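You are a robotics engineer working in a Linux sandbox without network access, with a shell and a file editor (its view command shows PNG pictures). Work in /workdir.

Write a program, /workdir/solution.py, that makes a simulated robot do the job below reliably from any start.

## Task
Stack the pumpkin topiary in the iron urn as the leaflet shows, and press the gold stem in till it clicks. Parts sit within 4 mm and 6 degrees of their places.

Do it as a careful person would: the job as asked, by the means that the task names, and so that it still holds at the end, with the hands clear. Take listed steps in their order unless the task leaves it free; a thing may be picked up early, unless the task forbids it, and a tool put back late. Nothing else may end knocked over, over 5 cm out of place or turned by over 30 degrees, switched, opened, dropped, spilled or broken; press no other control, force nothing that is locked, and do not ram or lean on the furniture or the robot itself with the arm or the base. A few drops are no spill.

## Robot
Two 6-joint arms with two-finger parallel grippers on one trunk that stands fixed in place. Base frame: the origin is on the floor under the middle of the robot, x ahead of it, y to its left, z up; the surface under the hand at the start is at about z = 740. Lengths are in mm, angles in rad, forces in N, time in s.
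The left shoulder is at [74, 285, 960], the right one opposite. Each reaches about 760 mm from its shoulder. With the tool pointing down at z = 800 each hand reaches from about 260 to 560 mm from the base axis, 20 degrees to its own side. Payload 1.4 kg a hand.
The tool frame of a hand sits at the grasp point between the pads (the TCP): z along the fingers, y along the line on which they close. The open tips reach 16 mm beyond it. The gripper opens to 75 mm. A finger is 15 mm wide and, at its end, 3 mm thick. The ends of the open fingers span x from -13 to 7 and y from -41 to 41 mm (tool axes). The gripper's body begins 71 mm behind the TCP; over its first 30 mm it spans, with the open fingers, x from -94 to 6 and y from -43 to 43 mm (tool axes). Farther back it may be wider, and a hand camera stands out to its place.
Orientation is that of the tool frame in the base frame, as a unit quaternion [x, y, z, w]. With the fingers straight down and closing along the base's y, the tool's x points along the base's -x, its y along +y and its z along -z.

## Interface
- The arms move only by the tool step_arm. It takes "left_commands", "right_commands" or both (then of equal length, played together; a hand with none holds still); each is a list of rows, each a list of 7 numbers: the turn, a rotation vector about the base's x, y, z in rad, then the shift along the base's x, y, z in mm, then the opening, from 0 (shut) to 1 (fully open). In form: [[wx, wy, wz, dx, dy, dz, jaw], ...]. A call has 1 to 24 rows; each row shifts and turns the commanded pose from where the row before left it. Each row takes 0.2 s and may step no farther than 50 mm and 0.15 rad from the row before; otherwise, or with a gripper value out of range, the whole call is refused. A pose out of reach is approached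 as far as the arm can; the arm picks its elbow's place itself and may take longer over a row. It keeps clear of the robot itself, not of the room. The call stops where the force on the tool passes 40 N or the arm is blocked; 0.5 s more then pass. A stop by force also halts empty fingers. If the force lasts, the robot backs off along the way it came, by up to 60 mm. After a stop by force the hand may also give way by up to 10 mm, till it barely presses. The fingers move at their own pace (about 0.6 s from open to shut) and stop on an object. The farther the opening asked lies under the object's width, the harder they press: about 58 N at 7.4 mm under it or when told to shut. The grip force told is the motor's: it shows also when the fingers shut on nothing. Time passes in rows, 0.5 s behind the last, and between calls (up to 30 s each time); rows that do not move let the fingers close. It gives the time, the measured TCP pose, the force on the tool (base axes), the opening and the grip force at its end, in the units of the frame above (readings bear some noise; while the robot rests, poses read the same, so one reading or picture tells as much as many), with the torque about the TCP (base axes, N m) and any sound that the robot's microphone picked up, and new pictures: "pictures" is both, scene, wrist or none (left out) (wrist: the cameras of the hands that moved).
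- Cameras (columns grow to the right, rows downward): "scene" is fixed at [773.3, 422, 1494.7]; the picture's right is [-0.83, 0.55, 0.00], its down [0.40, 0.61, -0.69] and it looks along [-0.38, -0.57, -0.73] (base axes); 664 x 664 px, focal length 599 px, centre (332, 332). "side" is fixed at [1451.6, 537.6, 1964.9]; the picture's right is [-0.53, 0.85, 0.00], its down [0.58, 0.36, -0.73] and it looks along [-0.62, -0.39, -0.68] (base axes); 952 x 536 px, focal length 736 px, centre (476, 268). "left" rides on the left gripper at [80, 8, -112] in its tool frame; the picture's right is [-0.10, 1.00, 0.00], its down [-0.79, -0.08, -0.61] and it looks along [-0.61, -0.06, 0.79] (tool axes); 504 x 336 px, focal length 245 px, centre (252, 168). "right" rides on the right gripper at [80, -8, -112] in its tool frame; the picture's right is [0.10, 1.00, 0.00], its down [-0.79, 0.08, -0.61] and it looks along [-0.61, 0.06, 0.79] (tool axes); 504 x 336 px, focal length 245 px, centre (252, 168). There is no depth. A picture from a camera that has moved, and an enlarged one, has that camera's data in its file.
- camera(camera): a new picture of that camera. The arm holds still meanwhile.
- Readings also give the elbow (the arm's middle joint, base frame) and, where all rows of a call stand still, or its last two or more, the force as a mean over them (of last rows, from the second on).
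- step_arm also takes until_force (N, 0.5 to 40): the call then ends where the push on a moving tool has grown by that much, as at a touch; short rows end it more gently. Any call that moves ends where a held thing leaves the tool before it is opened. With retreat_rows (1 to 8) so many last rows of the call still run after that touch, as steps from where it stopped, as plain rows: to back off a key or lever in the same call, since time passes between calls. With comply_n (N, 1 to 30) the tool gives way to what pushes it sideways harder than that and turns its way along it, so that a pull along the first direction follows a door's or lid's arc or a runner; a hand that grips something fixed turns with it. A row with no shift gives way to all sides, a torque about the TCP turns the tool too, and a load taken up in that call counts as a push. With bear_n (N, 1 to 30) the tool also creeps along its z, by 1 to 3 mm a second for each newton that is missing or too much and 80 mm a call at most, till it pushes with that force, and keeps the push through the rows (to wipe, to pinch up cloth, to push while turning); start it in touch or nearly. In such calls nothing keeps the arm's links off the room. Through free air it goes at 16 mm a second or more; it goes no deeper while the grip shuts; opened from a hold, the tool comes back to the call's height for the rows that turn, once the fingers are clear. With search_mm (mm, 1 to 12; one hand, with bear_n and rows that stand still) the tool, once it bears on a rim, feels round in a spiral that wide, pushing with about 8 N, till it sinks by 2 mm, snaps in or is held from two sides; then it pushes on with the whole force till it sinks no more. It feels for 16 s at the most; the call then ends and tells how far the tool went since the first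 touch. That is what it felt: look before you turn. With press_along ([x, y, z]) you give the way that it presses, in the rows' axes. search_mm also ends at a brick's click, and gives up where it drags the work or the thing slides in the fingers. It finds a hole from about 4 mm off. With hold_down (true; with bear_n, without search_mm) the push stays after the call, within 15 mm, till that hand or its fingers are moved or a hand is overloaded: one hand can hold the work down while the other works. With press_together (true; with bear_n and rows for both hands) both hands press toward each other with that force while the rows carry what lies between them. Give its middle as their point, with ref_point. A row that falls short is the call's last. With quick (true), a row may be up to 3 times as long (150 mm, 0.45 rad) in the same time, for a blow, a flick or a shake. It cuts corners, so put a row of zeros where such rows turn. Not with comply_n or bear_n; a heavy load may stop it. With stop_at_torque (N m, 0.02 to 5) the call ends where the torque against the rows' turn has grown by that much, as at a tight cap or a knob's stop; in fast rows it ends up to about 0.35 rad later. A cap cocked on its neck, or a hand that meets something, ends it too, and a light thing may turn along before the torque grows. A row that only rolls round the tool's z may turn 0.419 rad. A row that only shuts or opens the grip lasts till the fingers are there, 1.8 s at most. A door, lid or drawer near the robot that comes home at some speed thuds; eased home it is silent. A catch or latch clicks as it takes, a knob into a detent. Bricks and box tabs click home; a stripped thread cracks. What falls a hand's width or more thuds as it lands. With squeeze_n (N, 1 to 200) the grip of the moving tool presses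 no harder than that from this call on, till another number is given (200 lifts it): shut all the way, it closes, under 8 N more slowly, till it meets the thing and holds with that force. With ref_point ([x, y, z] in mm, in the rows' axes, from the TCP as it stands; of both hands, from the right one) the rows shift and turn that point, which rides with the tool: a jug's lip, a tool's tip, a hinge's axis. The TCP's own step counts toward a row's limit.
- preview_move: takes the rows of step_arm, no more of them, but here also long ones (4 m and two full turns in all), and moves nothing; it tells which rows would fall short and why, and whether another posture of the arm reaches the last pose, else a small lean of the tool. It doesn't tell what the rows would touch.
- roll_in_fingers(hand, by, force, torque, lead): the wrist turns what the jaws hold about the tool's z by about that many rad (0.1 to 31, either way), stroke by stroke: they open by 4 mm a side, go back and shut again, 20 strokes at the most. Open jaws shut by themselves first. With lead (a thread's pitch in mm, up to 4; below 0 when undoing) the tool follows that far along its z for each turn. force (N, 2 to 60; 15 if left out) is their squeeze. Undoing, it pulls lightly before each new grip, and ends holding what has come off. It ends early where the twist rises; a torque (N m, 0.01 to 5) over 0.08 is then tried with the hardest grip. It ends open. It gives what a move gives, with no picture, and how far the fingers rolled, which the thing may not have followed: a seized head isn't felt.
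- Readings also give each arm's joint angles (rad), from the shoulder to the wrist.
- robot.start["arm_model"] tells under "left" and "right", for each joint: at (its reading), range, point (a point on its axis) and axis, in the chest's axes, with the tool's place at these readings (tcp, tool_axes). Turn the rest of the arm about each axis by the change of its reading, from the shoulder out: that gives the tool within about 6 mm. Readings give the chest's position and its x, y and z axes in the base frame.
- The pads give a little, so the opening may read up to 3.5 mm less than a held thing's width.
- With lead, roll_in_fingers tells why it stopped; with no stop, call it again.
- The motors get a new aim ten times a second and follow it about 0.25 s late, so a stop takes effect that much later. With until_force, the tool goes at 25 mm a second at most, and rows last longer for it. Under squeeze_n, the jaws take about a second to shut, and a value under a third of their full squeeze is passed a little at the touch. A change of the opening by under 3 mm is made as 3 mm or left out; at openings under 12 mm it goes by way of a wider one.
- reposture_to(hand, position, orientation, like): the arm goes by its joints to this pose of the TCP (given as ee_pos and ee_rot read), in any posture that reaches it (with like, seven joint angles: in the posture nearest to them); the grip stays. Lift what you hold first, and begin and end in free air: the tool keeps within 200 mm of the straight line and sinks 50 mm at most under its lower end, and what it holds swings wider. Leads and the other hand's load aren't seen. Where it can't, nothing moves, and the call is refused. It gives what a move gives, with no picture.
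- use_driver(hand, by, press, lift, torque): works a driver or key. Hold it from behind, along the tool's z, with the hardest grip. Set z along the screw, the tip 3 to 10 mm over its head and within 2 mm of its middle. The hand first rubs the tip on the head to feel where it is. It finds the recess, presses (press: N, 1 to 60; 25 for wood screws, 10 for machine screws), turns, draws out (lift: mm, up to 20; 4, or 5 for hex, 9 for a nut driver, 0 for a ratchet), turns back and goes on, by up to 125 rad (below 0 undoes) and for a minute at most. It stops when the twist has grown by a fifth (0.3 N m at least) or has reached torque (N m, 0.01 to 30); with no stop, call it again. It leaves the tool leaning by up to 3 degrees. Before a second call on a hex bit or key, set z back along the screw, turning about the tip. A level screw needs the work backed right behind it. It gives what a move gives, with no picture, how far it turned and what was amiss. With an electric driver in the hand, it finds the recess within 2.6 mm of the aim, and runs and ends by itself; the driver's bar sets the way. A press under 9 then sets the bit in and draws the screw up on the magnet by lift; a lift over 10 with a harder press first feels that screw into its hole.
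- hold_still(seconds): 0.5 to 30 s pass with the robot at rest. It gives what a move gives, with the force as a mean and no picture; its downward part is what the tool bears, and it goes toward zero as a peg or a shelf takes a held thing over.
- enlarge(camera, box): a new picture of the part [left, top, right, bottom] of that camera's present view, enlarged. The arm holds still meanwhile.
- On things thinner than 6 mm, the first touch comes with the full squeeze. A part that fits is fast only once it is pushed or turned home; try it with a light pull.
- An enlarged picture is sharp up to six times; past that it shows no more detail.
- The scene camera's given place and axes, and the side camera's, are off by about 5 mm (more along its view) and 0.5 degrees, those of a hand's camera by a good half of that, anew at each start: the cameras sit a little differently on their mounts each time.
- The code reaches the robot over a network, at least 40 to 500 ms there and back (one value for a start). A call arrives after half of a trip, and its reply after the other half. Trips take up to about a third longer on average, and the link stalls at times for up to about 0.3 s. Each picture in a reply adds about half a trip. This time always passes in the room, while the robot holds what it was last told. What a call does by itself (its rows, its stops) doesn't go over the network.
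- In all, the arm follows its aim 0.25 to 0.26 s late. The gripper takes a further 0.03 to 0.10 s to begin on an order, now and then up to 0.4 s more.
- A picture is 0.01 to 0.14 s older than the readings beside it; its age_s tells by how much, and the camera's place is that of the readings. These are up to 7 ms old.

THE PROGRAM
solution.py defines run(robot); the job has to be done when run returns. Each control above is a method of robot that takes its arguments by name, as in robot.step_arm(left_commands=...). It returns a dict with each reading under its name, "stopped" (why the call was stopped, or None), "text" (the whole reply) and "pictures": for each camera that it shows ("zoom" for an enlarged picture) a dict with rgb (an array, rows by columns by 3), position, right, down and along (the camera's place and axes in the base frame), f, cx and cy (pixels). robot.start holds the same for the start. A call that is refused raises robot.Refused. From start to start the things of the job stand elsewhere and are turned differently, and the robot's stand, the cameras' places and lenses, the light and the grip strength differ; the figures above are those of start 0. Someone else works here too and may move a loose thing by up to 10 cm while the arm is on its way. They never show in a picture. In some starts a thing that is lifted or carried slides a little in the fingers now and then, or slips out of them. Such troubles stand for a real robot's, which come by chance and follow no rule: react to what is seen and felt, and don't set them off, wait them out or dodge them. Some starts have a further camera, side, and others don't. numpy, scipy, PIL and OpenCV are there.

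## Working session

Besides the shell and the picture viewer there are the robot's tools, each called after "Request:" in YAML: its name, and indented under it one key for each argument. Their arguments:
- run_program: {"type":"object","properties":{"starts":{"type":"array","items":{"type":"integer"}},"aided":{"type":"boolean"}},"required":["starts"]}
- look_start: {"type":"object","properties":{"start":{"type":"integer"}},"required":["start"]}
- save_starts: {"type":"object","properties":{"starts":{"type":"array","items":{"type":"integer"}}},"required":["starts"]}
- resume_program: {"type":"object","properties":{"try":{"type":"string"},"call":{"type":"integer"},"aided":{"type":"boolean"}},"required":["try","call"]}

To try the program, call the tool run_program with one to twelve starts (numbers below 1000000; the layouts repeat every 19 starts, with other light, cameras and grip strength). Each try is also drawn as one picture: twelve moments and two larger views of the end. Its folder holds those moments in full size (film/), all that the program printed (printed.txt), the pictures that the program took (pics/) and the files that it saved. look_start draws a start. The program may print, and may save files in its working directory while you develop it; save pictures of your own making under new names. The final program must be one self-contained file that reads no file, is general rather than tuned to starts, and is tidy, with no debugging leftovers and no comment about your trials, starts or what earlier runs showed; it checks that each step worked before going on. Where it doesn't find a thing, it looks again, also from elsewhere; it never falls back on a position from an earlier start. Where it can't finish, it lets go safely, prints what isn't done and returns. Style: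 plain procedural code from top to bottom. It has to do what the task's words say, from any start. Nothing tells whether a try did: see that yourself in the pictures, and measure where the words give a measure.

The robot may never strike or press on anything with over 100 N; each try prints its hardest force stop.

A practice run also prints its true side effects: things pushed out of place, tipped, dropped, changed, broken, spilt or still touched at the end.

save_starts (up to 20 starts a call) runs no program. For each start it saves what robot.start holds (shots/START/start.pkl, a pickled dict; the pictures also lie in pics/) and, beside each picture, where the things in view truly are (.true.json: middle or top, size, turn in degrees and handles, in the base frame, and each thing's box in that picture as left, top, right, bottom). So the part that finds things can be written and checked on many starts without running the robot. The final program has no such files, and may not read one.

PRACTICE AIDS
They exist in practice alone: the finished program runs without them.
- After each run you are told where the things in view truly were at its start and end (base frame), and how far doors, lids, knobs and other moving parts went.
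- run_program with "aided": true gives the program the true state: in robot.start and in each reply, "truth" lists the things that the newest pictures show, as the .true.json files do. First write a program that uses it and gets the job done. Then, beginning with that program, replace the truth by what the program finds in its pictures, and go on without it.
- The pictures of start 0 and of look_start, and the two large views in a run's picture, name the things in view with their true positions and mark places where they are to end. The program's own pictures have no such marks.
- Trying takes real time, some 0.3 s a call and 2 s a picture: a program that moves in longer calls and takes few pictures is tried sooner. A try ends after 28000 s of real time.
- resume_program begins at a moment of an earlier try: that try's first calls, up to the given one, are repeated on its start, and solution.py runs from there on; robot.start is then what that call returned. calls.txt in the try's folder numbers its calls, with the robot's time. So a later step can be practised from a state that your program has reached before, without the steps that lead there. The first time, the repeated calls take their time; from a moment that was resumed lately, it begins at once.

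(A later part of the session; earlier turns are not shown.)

View /workdir/runs/036_start3843/film.png

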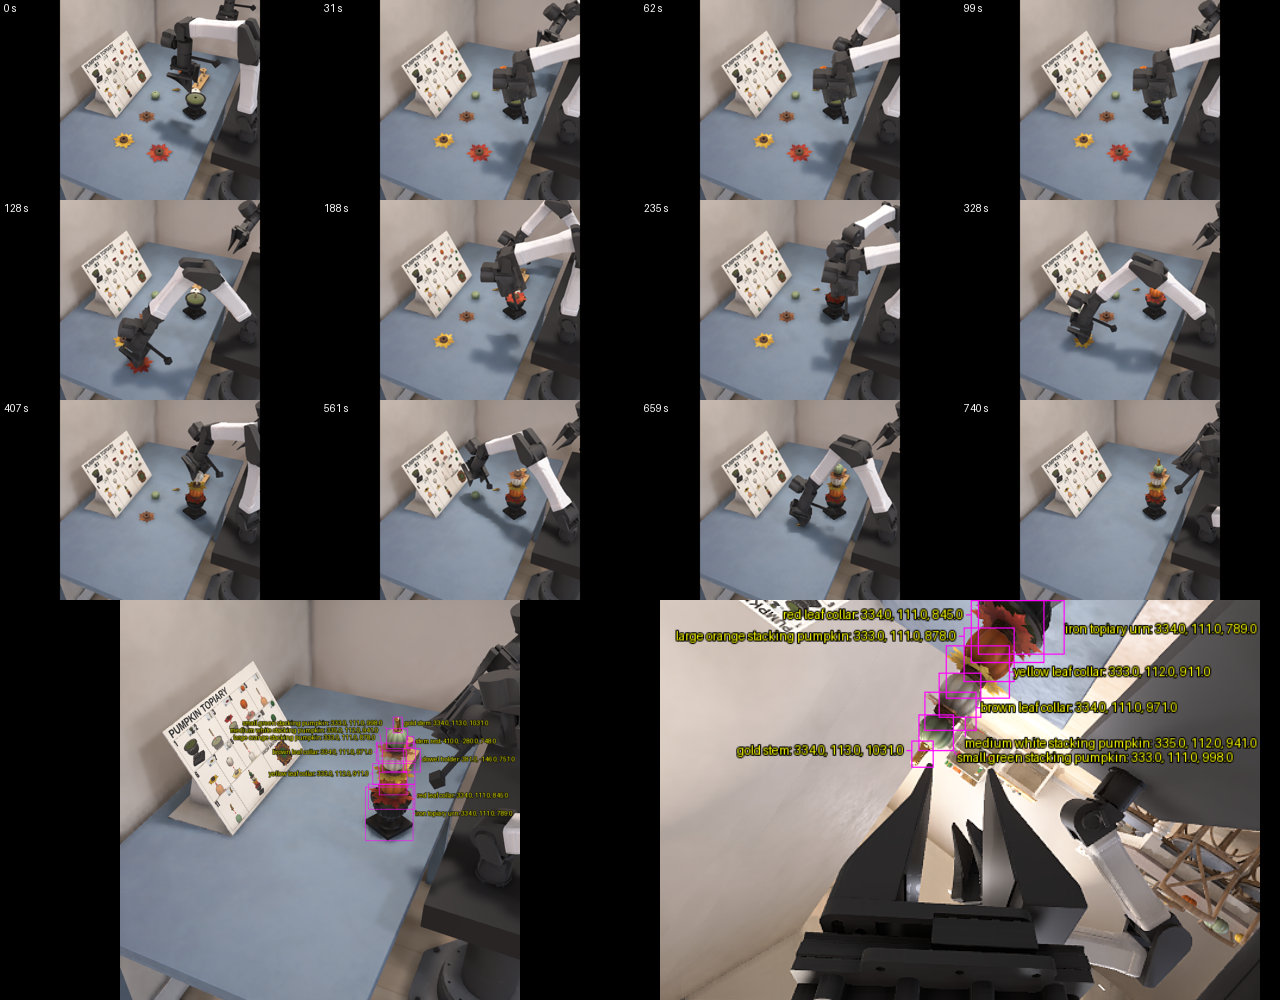

